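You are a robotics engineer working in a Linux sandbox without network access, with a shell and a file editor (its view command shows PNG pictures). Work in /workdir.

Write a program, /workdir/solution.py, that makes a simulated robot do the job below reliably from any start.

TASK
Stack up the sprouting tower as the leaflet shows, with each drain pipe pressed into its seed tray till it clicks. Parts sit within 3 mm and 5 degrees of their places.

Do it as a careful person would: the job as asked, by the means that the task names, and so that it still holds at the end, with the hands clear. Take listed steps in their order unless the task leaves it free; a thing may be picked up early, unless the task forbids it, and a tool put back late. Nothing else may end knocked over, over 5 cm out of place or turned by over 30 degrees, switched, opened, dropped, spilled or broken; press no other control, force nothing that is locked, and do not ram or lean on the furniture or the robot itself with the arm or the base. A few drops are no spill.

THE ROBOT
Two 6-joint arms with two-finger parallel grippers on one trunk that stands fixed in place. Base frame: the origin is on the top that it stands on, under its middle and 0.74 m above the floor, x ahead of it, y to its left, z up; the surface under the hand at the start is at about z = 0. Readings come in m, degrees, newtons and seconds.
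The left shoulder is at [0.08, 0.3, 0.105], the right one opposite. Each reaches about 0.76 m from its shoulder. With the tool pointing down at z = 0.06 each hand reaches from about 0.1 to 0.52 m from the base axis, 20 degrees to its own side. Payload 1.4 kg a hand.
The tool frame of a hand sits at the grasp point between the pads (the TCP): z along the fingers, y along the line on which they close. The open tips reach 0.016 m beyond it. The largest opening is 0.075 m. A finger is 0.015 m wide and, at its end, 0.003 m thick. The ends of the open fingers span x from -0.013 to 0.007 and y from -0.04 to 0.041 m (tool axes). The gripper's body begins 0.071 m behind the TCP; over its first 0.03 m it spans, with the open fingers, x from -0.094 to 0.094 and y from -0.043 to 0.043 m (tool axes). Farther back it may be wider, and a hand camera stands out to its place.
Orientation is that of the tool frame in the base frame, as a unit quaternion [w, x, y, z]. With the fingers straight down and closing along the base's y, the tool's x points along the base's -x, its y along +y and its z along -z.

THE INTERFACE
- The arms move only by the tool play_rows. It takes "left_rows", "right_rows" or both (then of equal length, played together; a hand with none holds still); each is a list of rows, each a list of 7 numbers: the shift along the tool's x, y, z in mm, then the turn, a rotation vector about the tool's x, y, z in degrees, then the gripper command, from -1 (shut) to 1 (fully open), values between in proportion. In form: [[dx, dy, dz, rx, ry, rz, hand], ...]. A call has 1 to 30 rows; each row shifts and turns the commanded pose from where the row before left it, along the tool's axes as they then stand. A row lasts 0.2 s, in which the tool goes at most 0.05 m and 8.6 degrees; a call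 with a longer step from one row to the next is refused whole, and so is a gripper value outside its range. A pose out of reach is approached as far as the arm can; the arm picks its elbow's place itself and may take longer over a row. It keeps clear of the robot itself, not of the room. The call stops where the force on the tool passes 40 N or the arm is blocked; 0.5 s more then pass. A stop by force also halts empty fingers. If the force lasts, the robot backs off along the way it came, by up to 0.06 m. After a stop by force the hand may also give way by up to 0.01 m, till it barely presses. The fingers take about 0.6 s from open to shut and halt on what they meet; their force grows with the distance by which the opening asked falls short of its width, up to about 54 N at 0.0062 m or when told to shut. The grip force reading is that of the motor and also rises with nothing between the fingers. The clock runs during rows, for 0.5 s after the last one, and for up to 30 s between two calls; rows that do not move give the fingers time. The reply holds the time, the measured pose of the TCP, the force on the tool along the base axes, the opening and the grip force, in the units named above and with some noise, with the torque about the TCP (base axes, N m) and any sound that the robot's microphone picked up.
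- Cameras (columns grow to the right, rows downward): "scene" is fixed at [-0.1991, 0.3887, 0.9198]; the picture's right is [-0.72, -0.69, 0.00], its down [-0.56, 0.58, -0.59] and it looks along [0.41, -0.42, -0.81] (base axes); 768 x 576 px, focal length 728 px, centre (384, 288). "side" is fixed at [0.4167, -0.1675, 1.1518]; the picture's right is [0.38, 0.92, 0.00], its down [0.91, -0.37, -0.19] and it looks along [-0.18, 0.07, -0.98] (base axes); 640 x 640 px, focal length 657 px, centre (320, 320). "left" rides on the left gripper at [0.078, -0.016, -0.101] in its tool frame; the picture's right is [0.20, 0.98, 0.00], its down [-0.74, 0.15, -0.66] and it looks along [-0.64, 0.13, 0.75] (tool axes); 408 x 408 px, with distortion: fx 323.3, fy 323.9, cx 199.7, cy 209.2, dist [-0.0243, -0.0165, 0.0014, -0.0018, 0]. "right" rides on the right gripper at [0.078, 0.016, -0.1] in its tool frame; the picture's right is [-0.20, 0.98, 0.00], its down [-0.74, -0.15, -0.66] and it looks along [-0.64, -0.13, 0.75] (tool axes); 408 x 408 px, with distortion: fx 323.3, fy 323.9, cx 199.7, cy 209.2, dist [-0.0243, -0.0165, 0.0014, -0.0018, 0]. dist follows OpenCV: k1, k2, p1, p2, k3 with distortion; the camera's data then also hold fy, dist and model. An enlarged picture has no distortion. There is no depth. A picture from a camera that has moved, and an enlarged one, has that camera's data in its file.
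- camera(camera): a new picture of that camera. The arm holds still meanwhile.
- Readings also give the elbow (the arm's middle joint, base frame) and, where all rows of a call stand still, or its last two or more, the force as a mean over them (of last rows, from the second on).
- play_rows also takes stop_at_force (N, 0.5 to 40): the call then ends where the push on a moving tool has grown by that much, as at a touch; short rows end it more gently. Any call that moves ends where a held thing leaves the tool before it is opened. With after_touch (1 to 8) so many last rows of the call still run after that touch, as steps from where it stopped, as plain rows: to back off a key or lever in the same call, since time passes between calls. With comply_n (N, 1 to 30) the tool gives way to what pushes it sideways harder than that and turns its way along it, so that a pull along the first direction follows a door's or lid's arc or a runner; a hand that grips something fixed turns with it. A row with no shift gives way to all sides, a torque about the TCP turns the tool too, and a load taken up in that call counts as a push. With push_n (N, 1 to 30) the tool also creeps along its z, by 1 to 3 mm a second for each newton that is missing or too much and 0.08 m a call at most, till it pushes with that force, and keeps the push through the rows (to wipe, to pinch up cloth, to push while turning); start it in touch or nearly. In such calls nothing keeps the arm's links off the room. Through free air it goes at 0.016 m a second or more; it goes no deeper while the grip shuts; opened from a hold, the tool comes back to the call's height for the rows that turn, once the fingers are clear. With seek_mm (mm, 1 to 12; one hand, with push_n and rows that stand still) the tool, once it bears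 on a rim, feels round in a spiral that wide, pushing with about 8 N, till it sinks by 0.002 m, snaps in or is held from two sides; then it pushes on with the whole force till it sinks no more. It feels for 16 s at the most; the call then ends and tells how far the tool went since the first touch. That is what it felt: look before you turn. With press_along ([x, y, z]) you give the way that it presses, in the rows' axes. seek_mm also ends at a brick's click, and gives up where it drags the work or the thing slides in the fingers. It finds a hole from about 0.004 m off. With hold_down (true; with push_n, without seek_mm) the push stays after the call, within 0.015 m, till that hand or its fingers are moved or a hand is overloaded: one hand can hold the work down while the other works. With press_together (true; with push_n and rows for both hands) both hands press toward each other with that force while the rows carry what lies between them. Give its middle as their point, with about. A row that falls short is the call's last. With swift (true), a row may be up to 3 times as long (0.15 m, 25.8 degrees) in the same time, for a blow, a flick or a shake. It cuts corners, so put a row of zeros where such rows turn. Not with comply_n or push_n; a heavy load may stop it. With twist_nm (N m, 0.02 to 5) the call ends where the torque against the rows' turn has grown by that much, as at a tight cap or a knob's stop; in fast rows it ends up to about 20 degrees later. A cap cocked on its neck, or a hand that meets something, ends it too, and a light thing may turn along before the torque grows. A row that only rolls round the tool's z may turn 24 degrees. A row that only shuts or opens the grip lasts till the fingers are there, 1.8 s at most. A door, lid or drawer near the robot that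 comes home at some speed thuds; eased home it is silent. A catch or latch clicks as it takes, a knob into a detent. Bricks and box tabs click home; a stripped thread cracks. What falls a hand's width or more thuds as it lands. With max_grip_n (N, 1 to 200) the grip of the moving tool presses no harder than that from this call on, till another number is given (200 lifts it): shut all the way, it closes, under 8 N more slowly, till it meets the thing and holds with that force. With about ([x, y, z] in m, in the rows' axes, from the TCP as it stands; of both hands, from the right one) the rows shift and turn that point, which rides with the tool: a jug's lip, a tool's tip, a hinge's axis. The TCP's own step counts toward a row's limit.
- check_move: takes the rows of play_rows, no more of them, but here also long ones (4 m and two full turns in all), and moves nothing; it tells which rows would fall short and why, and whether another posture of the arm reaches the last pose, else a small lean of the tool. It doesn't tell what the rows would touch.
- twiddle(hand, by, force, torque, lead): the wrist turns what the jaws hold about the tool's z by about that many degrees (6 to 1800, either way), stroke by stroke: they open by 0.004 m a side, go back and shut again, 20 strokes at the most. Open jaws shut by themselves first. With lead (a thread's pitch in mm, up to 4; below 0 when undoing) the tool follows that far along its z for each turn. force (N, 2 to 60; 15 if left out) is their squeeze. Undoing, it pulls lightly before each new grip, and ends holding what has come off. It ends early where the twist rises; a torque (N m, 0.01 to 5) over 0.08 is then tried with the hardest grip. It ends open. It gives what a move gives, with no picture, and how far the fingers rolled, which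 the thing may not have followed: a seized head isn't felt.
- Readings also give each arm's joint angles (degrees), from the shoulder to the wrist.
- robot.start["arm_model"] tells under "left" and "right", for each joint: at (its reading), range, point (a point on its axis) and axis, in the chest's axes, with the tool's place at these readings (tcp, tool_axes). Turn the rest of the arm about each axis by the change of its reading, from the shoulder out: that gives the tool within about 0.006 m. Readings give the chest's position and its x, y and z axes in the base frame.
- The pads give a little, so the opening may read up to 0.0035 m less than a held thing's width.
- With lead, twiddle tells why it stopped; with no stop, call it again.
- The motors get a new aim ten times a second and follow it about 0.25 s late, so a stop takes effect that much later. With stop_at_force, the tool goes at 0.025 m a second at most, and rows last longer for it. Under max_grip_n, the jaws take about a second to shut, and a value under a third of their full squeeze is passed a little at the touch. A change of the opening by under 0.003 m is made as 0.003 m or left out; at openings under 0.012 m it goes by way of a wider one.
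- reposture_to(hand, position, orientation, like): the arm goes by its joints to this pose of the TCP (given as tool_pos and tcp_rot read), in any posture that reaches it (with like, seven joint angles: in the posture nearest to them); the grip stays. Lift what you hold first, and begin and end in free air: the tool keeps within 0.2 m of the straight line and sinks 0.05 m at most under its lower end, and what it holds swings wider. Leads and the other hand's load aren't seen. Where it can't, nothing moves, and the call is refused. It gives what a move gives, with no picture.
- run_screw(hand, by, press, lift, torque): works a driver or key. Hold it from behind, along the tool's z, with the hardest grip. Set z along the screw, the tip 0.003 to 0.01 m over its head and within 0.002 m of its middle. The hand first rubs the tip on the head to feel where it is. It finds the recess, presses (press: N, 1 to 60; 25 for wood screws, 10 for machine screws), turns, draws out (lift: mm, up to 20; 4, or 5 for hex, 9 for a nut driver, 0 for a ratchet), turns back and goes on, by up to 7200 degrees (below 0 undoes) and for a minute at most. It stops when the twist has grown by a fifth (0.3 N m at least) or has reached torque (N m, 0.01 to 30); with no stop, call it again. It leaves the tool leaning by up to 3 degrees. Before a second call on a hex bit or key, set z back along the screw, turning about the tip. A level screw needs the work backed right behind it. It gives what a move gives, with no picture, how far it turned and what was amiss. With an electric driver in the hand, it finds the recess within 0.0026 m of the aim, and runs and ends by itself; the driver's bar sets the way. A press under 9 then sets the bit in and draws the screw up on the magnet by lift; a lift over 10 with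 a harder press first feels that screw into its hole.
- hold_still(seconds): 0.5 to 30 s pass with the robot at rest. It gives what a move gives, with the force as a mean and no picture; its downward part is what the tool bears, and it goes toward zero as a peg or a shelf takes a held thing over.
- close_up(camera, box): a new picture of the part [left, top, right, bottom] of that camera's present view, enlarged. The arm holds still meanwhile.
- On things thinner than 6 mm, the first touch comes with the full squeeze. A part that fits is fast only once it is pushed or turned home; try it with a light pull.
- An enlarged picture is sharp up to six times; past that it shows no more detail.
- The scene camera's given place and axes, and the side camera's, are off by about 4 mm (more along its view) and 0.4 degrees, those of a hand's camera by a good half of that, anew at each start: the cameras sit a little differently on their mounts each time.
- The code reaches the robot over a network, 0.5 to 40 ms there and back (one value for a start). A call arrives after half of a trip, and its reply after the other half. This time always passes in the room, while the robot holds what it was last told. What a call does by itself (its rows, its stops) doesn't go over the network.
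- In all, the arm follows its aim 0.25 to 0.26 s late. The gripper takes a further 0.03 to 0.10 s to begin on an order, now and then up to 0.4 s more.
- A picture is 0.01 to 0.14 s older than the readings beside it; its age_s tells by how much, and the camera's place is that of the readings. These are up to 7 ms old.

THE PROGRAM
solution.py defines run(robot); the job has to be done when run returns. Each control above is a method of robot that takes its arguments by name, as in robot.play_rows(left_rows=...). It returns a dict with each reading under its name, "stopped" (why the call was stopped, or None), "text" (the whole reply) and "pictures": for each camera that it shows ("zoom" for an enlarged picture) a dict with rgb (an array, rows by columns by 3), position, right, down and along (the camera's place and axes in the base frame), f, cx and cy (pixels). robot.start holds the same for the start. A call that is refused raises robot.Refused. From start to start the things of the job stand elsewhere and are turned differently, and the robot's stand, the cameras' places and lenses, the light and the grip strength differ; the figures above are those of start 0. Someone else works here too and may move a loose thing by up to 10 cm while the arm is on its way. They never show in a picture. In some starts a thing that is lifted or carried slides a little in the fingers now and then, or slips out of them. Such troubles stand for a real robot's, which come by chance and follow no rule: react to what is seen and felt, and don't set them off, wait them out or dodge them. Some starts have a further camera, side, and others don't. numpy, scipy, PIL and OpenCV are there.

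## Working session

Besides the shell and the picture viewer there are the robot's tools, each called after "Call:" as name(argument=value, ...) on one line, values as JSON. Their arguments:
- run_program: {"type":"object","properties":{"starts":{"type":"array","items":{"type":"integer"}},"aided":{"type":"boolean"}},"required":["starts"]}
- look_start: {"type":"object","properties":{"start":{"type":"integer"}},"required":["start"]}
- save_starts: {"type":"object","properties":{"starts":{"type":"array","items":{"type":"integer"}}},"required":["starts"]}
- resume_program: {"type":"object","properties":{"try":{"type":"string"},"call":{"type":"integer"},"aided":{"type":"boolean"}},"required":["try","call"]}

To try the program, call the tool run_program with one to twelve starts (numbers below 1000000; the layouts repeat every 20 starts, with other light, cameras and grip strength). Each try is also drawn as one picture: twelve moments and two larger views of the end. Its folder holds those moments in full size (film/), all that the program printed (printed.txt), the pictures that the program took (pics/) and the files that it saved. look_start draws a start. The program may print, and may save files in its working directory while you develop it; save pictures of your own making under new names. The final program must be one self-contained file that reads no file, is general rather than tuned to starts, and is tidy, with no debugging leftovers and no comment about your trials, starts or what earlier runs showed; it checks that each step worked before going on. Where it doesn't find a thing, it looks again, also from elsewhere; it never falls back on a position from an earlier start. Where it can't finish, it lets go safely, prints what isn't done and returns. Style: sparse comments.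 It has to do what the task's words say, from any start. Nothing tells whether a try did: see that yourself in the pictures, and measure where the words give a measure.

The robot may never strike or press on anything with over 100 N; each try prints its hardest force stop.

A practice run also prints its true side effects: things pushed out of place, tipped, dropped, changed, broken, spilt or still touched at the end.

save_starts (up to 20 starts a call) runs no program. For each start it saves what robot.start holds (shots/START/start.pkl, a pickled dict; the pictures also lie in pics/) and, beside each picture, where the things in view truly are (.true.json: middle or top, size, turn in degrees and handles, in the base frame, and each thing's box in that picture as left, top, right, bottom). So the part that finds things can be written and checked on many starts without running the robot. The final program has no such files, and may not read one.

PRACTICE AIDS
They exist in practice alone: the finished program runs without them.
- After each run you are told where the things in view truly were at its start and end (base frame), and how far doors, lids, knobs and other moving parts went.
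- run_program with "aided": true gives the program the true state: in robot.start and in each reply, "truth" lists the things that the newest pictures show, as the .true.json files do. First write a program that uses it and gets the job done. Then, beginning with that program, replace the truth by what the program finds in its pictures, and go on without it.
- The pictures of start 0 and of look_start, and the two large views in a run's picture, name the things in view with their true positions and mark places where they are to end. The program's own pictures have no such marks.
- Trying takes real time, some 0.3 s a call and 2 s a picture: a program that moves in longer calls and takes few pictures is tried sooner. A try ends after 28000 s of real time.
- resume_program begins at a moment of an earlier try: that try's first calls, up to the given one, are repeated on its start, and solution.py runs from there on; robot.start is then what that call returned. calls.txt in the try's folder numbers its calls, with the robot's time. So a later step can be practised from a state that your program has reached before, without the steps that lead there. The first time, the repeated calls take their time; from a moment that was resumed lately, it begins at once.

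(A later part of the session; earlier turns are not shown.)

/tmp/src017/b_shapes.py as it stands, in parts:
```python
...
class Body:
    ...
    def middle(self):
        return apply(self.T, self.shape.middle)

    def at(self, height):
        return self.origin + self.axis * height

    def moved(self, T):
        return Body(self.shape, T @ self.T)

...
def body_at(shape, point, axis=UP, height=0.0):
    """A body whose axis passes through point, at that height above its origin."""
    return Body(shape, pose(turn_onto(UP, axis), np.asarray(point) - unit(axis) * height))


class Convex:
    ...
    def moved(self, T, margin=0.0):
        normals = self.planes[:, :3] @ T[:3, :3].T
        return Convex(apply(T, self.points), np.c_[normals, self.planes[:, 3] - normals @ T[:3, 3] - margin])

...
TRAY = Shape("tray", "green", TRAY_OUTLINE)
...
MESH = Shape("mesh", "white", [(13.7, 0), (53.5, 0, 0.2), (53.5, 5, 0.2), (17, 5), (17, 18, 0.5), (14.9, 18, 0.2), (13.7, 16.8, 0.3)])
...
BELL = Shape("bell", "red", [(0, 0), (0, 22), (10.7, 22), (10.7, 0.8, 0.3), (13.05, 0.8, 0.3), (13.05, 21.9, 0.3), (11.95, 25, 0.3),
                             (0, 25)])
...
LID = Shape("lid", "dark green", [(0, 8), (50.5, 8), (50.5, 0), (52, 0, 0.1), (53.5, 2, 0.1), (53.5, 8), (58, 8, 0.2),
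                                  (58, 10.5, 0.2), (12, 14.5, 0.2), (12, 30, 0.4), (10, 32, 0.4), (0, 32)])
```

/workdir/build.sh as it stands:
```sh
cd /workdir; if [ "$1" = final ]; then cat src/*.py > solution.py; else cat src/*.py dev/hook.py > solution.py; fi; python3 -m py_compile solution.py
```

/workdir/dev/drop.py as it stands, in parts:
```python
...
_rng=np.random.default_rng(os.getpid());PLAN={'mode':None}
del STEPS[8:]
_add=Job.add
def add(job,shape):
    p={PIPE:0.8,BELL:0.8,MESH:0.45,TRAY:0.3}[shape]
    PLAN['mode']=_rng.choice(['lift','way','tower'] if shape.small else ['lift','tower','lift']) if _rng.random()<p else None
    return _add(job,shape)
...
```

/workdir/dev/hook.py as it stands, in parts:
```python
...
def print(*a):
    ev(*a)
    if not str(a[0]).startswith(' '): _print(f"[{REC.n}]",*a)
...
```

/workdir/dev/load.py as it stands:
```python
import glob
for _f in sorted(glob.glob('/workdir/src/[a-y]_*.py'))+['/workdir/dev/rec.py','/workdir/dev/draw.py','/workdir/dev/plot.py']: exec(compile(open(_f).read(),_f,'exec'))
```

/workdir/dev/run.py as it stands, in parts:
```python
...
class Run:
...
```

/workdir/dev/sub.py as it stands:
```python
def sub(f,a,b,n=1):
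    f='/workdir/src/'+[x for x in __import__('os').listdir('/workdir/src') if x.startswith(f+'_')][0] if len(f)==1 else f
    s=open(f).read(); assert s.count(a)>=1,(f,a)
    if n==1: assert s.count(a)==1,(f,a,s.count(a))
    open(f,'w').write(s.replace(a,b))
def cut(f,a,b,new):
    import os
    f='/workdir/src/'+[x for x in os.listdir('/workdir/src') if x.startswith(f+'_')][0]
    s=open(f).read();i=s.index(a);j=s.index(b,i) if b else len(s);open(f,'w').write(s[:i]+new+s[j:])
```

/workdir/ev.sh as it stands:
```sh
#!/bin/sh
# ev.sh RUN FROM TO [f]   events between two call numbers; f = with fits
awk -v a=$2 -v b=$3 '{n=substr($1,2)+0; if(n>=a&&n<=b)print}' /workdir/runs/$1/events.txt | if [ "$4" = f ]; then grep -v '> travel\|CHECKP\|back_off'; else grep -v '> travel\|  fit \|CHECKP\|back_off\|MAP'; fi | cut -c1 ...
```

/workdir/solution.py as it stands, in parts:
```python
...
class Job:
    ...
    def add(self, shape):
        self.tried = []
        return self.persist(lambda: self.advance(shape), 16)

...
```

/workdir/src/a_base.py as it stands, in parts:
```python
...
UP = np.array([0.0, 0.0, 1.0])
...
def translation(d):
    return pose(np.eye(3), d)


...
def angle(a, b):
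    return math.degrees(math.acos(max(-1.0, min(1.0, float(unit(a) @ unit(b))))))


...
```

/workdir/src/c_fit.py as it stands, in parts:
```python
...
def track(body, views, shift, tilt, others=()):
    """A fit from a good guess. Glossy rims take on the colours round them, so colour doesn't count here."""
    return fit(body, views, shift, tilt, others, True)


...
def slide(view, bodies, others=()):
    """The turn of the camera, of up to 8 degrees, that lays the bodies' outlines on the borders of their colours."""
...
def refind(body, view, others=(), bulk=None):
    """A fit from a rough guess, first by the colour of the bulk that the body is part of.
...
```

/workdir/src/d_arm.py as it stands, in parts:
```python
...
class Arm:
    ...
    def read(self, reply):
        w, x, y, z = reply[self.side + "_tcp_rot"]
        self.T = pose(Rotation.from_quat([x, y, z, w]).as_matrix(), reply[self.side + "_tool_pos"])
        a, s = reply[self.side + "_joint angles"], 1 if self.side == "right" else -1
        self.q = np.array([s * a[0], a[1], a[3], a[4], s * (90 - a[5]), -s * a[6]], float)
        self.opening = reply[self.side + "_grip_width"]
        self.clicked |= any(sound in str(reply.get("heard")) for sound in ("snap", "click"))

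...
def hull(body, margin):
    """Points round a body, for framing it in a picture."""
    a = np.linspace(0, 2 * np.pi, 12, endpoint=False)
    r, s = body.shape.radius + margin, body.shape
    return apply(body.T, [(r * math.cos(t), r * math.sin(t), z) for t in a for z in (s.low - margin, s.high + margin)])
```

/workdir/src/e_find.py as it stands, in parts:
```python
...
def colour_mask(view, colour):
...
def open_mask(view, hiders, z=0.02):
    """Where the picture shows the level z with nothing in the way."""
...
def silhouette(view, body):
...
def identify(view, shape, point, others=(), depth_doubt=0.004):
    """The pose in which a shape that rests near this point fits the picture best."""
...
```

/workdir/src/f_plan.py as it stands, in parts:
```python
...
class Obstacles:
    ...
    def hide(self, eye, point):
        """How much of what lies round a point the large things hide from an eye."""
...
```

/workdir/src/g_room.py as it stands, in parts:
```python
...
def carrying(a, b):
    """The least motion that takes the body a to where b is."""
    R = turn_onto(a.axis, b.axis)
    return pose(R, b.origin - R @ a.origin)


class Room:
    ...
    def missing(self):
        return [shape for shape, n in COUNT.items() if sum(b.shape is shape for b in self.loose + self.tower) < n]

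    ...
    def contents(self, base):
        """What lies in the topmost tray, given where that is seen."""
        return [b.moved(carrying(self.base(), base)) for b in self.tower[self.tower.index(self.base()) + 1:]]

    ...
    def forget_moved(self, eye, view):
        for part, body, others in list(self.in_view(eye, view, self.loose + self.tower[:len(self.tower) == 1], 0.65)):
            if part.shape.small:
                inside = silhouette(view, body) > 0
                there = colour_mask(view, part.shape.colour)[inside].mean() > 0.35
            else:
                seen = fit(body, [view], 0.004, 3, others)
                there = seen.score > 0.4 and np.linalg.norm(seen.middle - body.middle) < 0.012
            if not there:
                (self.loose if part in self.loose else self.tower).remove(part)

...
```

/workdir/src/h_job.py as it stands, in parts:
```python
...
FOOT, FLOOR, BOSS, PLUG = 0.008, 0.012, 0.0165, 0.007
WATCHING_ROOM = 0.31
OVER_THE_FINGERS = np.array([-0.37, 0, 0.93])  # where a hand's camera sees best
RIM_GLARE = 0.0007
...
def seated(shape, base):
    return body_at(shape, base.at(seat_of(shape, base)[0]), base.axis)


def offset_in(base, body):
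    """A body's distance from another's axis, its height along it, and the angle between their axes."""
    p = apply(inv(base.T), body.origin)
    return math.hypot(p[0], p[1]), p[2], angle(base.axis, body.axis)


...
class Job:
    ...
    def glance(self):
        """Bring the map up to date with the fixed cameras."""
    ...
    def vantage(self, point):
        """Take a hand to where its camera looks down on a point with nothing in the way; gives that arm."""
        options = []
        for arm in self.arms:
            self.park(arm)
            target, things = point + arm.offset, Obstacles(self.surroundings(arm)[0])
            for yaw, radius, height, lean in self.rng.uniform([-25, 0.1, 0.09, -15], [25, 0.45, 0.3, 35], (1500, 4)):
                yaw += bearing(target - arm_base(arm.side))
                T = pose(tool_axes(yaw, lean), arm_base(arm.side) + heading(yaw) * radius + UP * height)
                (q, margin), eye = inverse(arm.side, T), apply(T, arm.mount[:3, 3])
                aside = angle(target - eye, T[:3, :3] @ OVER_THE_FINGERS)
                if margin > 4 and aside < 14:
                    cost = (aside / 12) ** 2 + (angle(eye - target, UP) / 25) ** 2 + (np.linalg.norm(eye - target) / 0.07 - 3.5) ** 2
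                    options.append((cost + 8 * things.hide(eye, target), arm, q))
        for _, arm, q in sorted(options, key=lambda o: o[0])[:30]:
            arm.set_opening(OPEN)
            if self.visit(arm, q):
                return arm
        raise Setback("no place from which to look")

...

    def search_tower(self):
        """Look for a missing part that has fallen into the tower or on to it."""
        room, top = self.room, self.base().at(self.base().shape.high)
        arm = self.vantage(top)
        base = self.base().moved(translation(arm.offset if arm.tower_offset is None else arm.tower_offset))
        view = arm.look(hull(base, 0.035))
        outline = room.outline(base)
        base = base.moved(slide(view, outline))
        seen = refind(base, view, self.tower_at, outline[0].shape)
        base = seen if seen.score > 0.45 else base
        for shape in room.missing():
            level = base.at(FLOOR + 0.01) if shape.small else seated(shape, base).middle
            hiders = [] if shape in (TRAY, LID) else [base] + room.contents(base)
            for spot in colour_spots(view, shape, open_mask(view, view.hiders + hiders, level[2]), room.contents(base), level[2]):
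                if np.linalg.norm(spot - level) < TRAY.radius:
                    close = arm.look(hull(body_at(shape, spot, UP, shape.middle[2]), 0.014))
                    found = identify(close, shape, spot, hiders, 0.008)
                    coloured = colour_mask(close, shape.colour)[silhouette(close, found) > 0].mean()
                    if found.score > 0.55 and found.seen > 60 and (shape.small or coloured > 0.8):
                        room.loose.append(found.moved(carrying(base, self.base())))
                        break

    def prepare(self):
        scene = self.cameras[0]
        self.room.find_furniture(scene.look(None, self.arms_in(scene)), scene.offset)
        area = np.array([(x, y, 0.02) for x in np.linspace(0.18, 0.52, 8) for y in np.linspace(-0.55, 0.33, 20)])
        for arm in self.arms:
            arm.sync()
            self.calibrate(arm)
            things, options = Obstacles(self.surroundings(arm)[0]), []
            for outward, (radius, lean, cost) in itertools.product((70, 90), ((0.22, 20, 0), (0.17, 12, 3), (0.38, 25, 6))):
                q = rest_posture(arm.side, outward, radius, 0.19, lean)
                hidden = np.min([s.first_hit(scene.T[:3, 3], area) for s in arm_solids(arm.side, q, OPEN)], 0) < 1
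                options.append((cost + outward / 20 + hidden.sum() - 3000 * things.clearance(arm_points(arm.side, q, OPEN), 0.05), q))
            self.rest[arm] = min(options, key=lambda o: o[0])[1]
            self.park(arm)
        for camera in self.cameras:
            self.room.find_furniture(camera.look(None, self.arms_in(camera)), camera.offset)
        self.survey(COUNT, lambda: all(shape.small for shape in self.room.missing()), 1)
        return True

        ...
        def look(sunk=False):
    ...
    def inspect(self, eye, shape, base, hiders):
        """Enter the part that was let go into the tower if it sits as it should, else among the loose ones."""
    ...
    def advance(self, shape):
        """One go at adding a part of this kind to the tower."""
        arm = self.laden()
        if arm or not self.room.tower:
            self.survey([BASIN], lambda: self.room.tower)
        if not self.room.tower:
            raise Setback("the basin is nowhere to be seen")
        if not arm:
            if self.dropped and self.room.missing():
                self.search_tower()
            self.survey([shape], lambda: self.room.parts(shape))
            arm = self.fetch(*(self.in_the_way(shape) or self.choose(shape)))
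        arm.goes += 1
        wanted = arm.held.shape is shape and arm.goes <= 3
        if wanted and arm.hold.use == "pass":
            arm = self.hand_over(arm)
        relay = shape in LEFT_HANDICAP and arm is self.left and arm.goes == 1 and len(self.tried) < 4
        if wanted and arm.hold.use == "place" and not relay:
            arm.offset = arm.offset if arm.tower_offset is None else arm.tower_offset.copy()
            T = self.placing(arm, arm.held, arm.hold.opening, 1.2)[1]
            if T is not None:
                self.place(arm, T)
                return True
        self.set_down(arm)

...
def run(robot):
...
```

```bash
cd /workdir && python3 dev/ov.py 4 450 021_start97:212 021_start90:611 021_start83:2346 021_start72:750 021_start74:471 021_start86:445 021_start83:173 021_start84:157 && echo ok
```

```text
Traceback (most recent call last):
  File "/workdir/dev/ov.py", line 24, in <module>
    ims.append(draw(R.view(n),last,int(sys.argv[2])));cv2.putText(ims[-1],str(n),(int(sys.argv[2])-50,14),0,0.5,(0,0,255),1)
                    ~~~~~~^^^
  File "<string>", line 23, in view
KeyError: 212
```

```bash
cd /workdir && W=130 ./ev.sh 021_start97 212 214 f | head; python3 dev/ov.py 4 450 021_start97:213 021_start90:612 021_start83:2347 021_start72:751 021_start74:472 021_start86:446 021_start83:174 021_start84:158 && echo ok
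```

```text
[212 260s] < vantage right cpu 0.4
[213 260s]      fit refind tray 0.70 n209 moved [-0.9  0.4  3.1] 1.6
[214 260s] > survey (mesh) <function Job.advanc
ok
```

View /tmp/m.png

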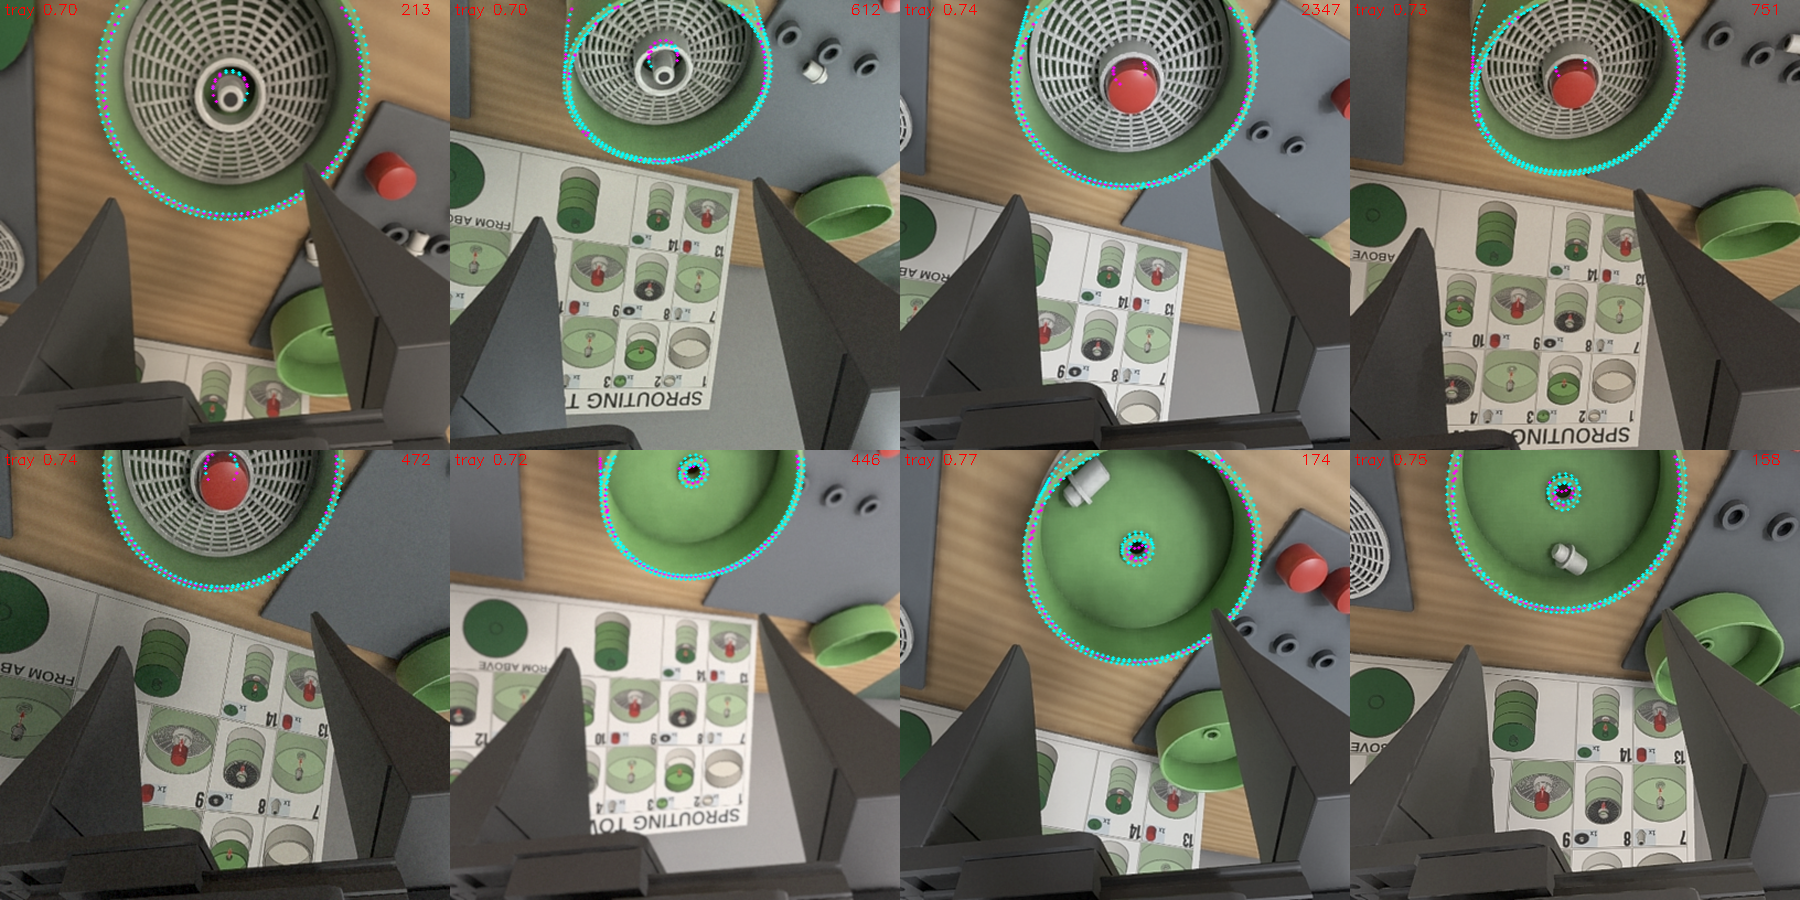

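```bash
cd /workdir && sed -n '/^def silhouette/,/^def find_plate/p' src/e_find.py; sed -n '/^class View/,/^class Edges/p' src/c_fit.py
```

```text
def silhouette(view, body):
    mask = np.zeros(view.rgb.shape[:2], np.uint8)
    t = np.linspace(0, 2 * np.pi, 24, endpoint=False)
    shape = body.shape
    for pair in np.stack([shape.a, shape.b], 1)[shape.normal[:, 0] > 0.01]:
        uv = view.project(apply(body.T, np.vstack([np.c_[r * np.cos(t), r * np.sin(t), 0 * t + z] for r, z in pair])))
        cv2.fillConvexPoly(mask, cv2.convexHull(np.clip(uv, -5000, 5000).astype(np.int32)), 1)
    return mask


def colour_spots(view, shape, free, known, z=None):
    """Places where the picture has a patch of the shape's colour and size that no known body accounts for."""
    mask = colour_mask(view, shape.colour)
    for body in known:
        mask[cv2.dilate(silhouette(view, body), np.ones((5, 5))) > 0] = 0
    cell, z = max(shape.radius / 8, 0.002), BOARD_TOP + shape.middle[2] if z is None else z
    x, y = np.meshgrid(*(np.arange(a, b, cell) for a, b in AREA.T))
    points = np.dstack([x, y, 0 * x + z])
    uv = view.project(points)
    seen = (view.sample(uv, free) * view.inside(uv) * (view.depth(points) > 0.03)).astype(np.float32)
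    blur = 0.4 * cell * view.f / max(view.eye[2], 0.1)
    cover = view.sample(uv, cv2.GaussianBlur(mask, (0, 0), blur)) * seen
    n = int(2.4 * shape.extent / cell) + 1
    r = np.hypot(*np.mgrid[-n:n + 1, -n:n + 1]) * cell

    def share(region):
        kernel = np.float32(region / region.sum())
        weight = cv2.filter2D(seen, -1, kernel, borderType=cv2.BORDER_CONSTANT)
        return cv2.filter2D(cover, -1, kernel, borderType=cv2.BORDER_CONSTANT) / np.maximum(weight, 0.55)

    gap = 1.25 if shape.radius > 0.03 else 1.7
    score = share(r < 0.95 * shape.radius) - 0.8 * share((r > gap * shape.extent) & (r < (gap + 0.35) * shape.extent))
    size = int(shape.radius / cell) | 1
    peak = (score >= cv2.dilate(score, np.ones((size, size)))) & (score > (0.15 if shape is MESH else 0.3))
    return list(points[peak][np.argsort(-score[peak])][:8])


def nearest_patch(view, body, least=0.1):
    """Where a small body would be if it were the patch of its colour next to where it is expected."""
    scale = view.f / view.depth(body.middle)
    r = body.shape.radius * scale
    mask = colour_mask(view, body.shape.colour)
    score = cv2.GaussianBlur(mask, (0, 0), 0.6 * r) - cv2.GaussianBlur(mask, (0, 0), 2 * r)
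    v, u = np.indices(mask.shape)
    at = view.project(body.middle)
    score *= np.exp(-0.5 * (np.hypot(u - at[0], v - at[1]) / (0.018 * scale)) ** 2)
    _, best, _, uv = cv2.minMaxLoc(score)
    if best > least:
        return view.eye + view.ray(uv) * view.depth(body.middle)


def resting_axes(shape):
    lying = [rot(UP, a) @ rot([0, 1, 0], LYING_TILT[shape]) @ UP for a in range(0, 360, 15)] if shape in LYING_TILT else []
    return [UP, -UP] + lying if shape is not BASIN else [UP]


def identify(view, shape, point, others=(), depth_doubt=0.004):
    """The pose in which a shape that rests near this point fits the picture best."""
    guesses = [body_at(shape, point, axis, shape.middle[2]) for axis in resting_axes(shape)]
    ray = unit(point - view.eye)
    if shape not in LYING_TILT:
        fits = [fit(g, [view], np.diag([0.013, 0.013, depth_doubt]), 6, others) for g in guesses]
        return max((fit(f, [view], 0.002, 3, others) for f in fits), key=lambda f: f.support * (1 if f.axis[2] > 0 else 0.6))
    mask, free = colour_mask(view, shape.colour), open_mask(view, list(others) + view.hiders, point[2])
    scale = view.f / view.depth(point)
    shrink = min(1.0, 1500 / scale)
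    pad = int(0.04 * scale * shrink)
    signed = cv2.copyMakeBorder(cv2.resize((2 * mask - 1) * free, None, fx=shrink, fy=shrink, interpolation=cv2.INTER_AREA),
                                pad, pad, pad, pad, cv2.BORDER_CONSTANT)
    ranked, reach = [], int(0.008 * scale * shrink)
    for guess in guesses:
        outline = cv2.resize(silhouette(view, guess).astype(np.float32), None, fx=shrink, fy=shrink, interpolation=cv2.INTER_AREA)
        x, y, w, h = cv2.boundingRect((outline > 0).astype(np.uint8))
        if w:
            window = signed[y + pad - reach:y + pad + h + reach, x + pad - reach:x + pad + w + reach]
            _, overlap, _, at = cv2.minMaxLoc(cv2.matchTemplate(window, outline[y:y + h, x:x + w], cv2.TM_CCORR))
            moved = view.on_level(view.project(point) + (np.array(at) - reach) / shrink, point[2])
            ranked.append((overlap, guess.moved(pose(np.eye(3), moved - point))))
    ranked = [guess for _, guess in sorted(ranked, key=lambda r: -r[0])]
    chosen = []
    for guess in ranked:
        if len(chosen) < 5 and all(angle(guess.axis, c.axis) > 25 for c in chosen):
            chosen.append(guess)
    doubt = 0.0015 * np.eye(3) + depth_doubt * np.outer(ray, ray)
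    fits = [fit(guess, [view], doubt, 9, others) for guess in chosen] + [fit(g, [view], 0.005, 3, others) for g in guesses[:2]]
    return max(fits, key=lambda f: f.score * min(1, f.seen / 80))


def greenness(view, body):
    """Above zero for the trays' yellowish green, below zero for the lid's."""
    r, g, b = view.rgb[(silhouette(view, body) > 0) & (colour_match(view.rgb, "green") > 0.9)].T
    return float(np.clip((np.median((r - b) / g) - 0.08) / 0.06, -1, 1)) if len(g) else 0.0


def share_seen(view, body, others=()):
    points = apply(body.T, body.shape.rings(10))
    free = view.inside(view.project(points)) & (view.depth(points) > 0.03)
    for hider in [*view.hiders, *others]:
        if free.any():
            free[free] = hider.first_hit(view.eye, points[free]) > 1
    return free.mean()


def find_plate(view, corners, colour, free, low, high):
class View:
    """A picture without distortion, from a camera at T."""

    def __init__(self, picture, T, hiders=()):
        self.rgb = np.ascontiguousarray(picture["rgb"], np.float32)
        self.T, self.eye, self.hiders = T, T[:3, 3], list(hiders)
        self.f, self.centre = float(picture["f"]), np.array([picture["cx"], picture["cy"]], float)
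        self.size = np.array(self.rgb.shape[1::-1], float)

    def project(self, points):
        c = (np.asarray(points) - self.eye) @ self.T[:3, :3]
        return self.centre + self.f * c[..., :2] / np.maximum(c[..., 2:], 1e-3)

    def depth(self, points):
        return (np.asarray(points) - self.eye) @ self.T[:3, 2]

    def ray(self, uv):
        xy = (np.asarray(uv, float) - self.centre) / self.f
        return np.concatenate([xy, np.ones_like(xy[..., :1])], -1) @ self.T[:3, :3].T

    def on_level(self, uv, z):
        d = self.ray(uv)
        return self.eye + d * (z - self.eye[2]) / np.minimum(d[..., 2:], -1e-3)

    def inside(self, uv, border=0.0):
        return np.all((uv > border) & (uv < self.size - border), -1)

    def sample(self, uv, image=None):
        uv = np.asarray(uv, np.float32) - 0.5
        return cv2.remap(self.rgb if image is None else image, uv[..., 0], uv[..., 1], cv2.INTER_LINEAR,
                         borderMode=cv2.BORDER_REPLICATE)


class Edges:
```

```bash
cd /workdir && cat > /tmp/e4.py <<'EOF'
import sys
sys.path.insert(0,'/workdir/dev')
from sub import sub, cut
sub('h','''np.array([-0.37, 0, 0.93])''','''np.array([-0.48, 0, 0.88])''')
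sub('h','''                if margin > 4 and aside < 14:
                    cost = (aside / 12) ** 2 + (angle(eye - target, UP) / 25) ** 2 + (np.linalg.norm(eye - target) / 0.07 - 3.5) ** 2
                    options.append((cost + 8 * things.hide(eye, target), arm, q))
''','''                if margin > 4 and aside < 9:
                    cost = (aside / 7) ** 2 + (angle(eye - target, UP) / 20) ** 2 + (np.linalg.norm(eye - target) / 0.07 - 3.7) ** 2
                    options.append((cost + 8 * things.hide(eye, target) + self.rng.uniform(0, 1.5), arm, q))
''')
sub('h','''[25, 0.45, 0.3, 35], (1500, 4))''','''[25, 0.45, 0.3, 35], (3000, 4))''')
cut('h','''    def search_tower(self):''','''    def prepare(self):''','''    def search_tower(self, due):
        """Look for missing parts in the tower and on it; True if the part that is due has fallen into its seat."""
        room = self.room
        self.glance()
        if not room.missing():
            return False
        arm = self.vantage(self.base().at(0.7 * self.base().shape.high))
        base = self.base().moved(translation(arm.offset if arm.tower_offset is None else arm.tower_offset))
        view = arm.look(hull(base, 0.035))
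        outline = room.outline(base)
        base = base.moved(slide(view, outline))
        seen = refind(base, view, self.tower_at, outline[0].shape)
        base = seen if seen.score > 0.45 else base
        if due in (MESH, BELL) and due in room.missing() and colour_share(view, seated(due, base)) > 0.3:
            with contextlib.suppress(Setback):
                self.inspect(arm, due, base, [])
                return True
        for shape in room.missing():
            level = base.at(FLOOR + 0.01) if shape.small else seated(shape, base).middle
            hiders = [] if shape in (TRAY, LID) else [base] + room.contents(base)
            alike = [b for b in room.contents(base) if b.shape.colour == shape.colour]
            for spot in colour_spots(view, shape, open_mask(view, view.hiders + hiders[:1], level[2]), alike, level[2]):
                if np.linalg.norm(spot - level) < TRAY.radius:
                    close = arm.look(hull(body_at(shape, spot, UP, shape.middle[2]), 0.014))
                    found = identify(close, shape, spot, hiders, 0.008)
                    if found.score > 0.55 and found.seen > 60 and colour_share(close, found) > (0.8 if shape in (TRAY, LID) else 0.3):
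                        room.loose.append(found.moved(carrying(base, self.base())))
                        break
        return False

''')
sub('h','''            if self.dropped and self.room.missing():
                self.search_tower()
''','''            if self.dropped and self.search_tower(shape):
                return True
''')
sub('e','''def colour_spots(view''','''def colour_share(view, body):
    inside = silhouette(view, body)
    return (colour_mask(view, body.shape.colour) * inside).sum() / max(inside.sum(), 1)


def colour_spots(view''')
sub('g','''                inside = silhouette(view, body) > 0
                there = colour_mask(view, part.shape.colour)[inside].mean() > 0.35
''','''                there = colour_share(view, body) > 0.35
''')
EOF
python3 /tmp/e4.py; sh build.sh; cat > dev/t75.py <<'EOF'
exec(open('/workdir/dev/run.py').read())
for r,n,due in (('97',213,MESH),('90',612,MESH),('83',2347,BELL),('72',751,BELL),('74',472,BELL),('86',446,MESH),('83',174,MESH),('84',158,MESH)):
    R=Run('021_start'+r);v=R.view(n);base=[f for f in R.fits if n in f['n']][-1]['out']
    b=seated(due,base);s=track(b,[v],0.001,2,[base])
    print(r,due.name,round(colour_share(v,b),2),round(colour_share(v,seated(BELL,base)),2),round(s.score,2),np.round(offset_in(base,s),4))
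EOF
python3 dev/t75.py; W=150 ./ev.sh 021_start74 55 135 | grep -v "survey\|> choose"; W=150 ./ev.sh 021_start97 45 62
```

```text
97 mesh 0.49 0.0 0.84 [0.    0.011 0.96 ]
90 mesh 0.51 0.0 0.82 [0.001 0.011 0.822]
83 bell 0.66 0.66 0.58 [0.001 0.012 0.723]
72 bell 0.64 0.64 0.56 [0.001 0.012 0.219]
74 bell 0.76 0.76 0.65 [0.001 0.012 0.615]
86 mesh 0.0 0.0 0.37 [0.001 0.013 1.422]
83 mesh 0.03 0.0 0.4 [0.002 0.013 1.356]
84 mesh 0.03 0.0 0.34 [0.001 0.013 2.832]
[56 80s]     TRUE tray@[0.258 0.245 0.032]/0
[58 83s]     TRUE tray@[0.256 0.238 0.032]/0
[61 85s] Setback: forced drop of tray (lift)
[61 85s] > search_tower
[61 85s] > vantage [ 0.376 -0.063  0.046]
[66 106s] < vantage right cpu 0.6
[70 106s] < choose (tray@[0.438 0.099 0.032]/0,117 right hold9) cpu 0.3
[70 106s] > fetch tray@[0.438 0.099 0.032]/0,117 right
[73 113s] > sight right tray@[0.438 0.122 0.032]/0,117
[74 113s] < sight tray@[0.436 0.119 0.047]/6,-132 cpu 0.5
[75 115s] > close_in right tray@[0.436 0.119 0.047]/6,-132
[85 124s]     TRUE tray@[0.44  0.096 0.032]/0
[87 127s] < fetch right cpu 1.1
[87 127s] > place right [ 0.327 -0.011  0.111]
[88 130s]     TRUE tray(-5,4,101/7)
[88 130s] > post left right
[90 137s]     TRUE tray(-5,3,100/7)
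[95 143s]    stack 67 [ 0.  0. -0.]
[96 146s]     TRUE tray(-1,0,77/2)
[98 146s]    look 1.3 15.0 1.5
[99 148s]     TRUE tray(-1,-1,75/1)
[101 148s]    look 1.0 13.4 1.2
[102 149s]     TRUE tray(0,-3,72/1)
[103 150s]     TRUE tray(0,-2,72/1)
[104 150s]     TRUE tray(1,-2,72/1)
[105 151s]     TRUE tray(0,-2,72/1)
[106 152s]     TRUE tray(0,-2,71/1)
[107 153s]     TRUE tray(0,-2,70/1)
[108 154s]     TRUE tray(0,-2,69/1)
[109 154s]     TRUE tray(0,-2,68/1)
[110 155s]     TRUE tray(1,-1,68/1)
[111 156s]     TRUE tray(2,0,69/1)
[112 157s]     TRUE tray(3,1,69/1)
[113 158s]     TRUE tray(2,0,67/1)
[117 161s]     TRUE tray(2,0,66/1)
[118 161s]    look 0.3 2.4 0.8
[119 162s]     TRUE tray(1,1,65/3)
[121 164s]    inspect tray 0.79 1.8 2.3 3.0
[121 164s] Setback: the tray does not sit right
[123 164s] < choose (tray@[ 0.376 -0.063  0.064]/3,-176 right hold7) cpu 0.3
[123 164s] > fetch tray@[ 0.376 -0.063  0.064]/3,-176 right
[128 179s] > sight right tray@[ 0.38  -0.041  0.064]/3,-176
[129 179s] < sight tray@[ 0.376 -0.045  0.072]/8,-152 cpu 0.4
[130 180s] > close_in right tray@[ 0.376 -0.045  0.072]/8,-152
[49 54s] < survey None cpu 11.0
[49 54s] > survey (tray) <function Job.advanc
[51 54s] > choose tray
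[51 54s] < choose (tray@[0.441 0.146 0.033]/0,-146 right hold11) cpu 0.2
[51 54s] > fetch tray@[0.441 0.146 0.033]/0,-146 right
[54 78s]     TRUE tray@[0.371 0.117 0.032]/0 board@[0.365 0.065 0.009]/0
[55 78s] > sight right tray@[0.441 0.146 0.033]/0,-146
[56 78s] Setback: the tray has gone from its place
[56 78s] > survey (tray) <function Job.advanc
[59 78s] > choose tray
[59 78s] < choose (tray@[0.375 0.125 0.032]/0,-162 right hold9) cpu 0.2
[59 78s] > fetch tray@[0.375 0.125 0.032]/0,-162 right
[62 83s] > sight right tray@[0.377 0.116 0.032]/0,-162
```

```bash
cd /workdir && sed -i "s/del STEPS\[8:\]/del STEPS[5:]/; s/p={PIPE:0.8,BELL:0.8,MESH:0.45,TRAY:0.3}\[shape\]/p={PIPE:0.7,BELL:0.9,MESH:0.9,TRAY:0.5}[shape]/; s/\['lift','way','tower'\] if shape.small else \['lift','tower','lift'\]/['tower','way','tower'] if shape.small else ['tower']/; s/lambda: self.advance(shape), 16/X/" dev/drop.py && sh build.sh && cat dev/drop.py >> solution.py && sed -i 's/lambda: self.advance(shape), 16/lambda: self.advance(shape), 8/' solution.py && python3 -c "import solution"
```

```text
(no output)
```

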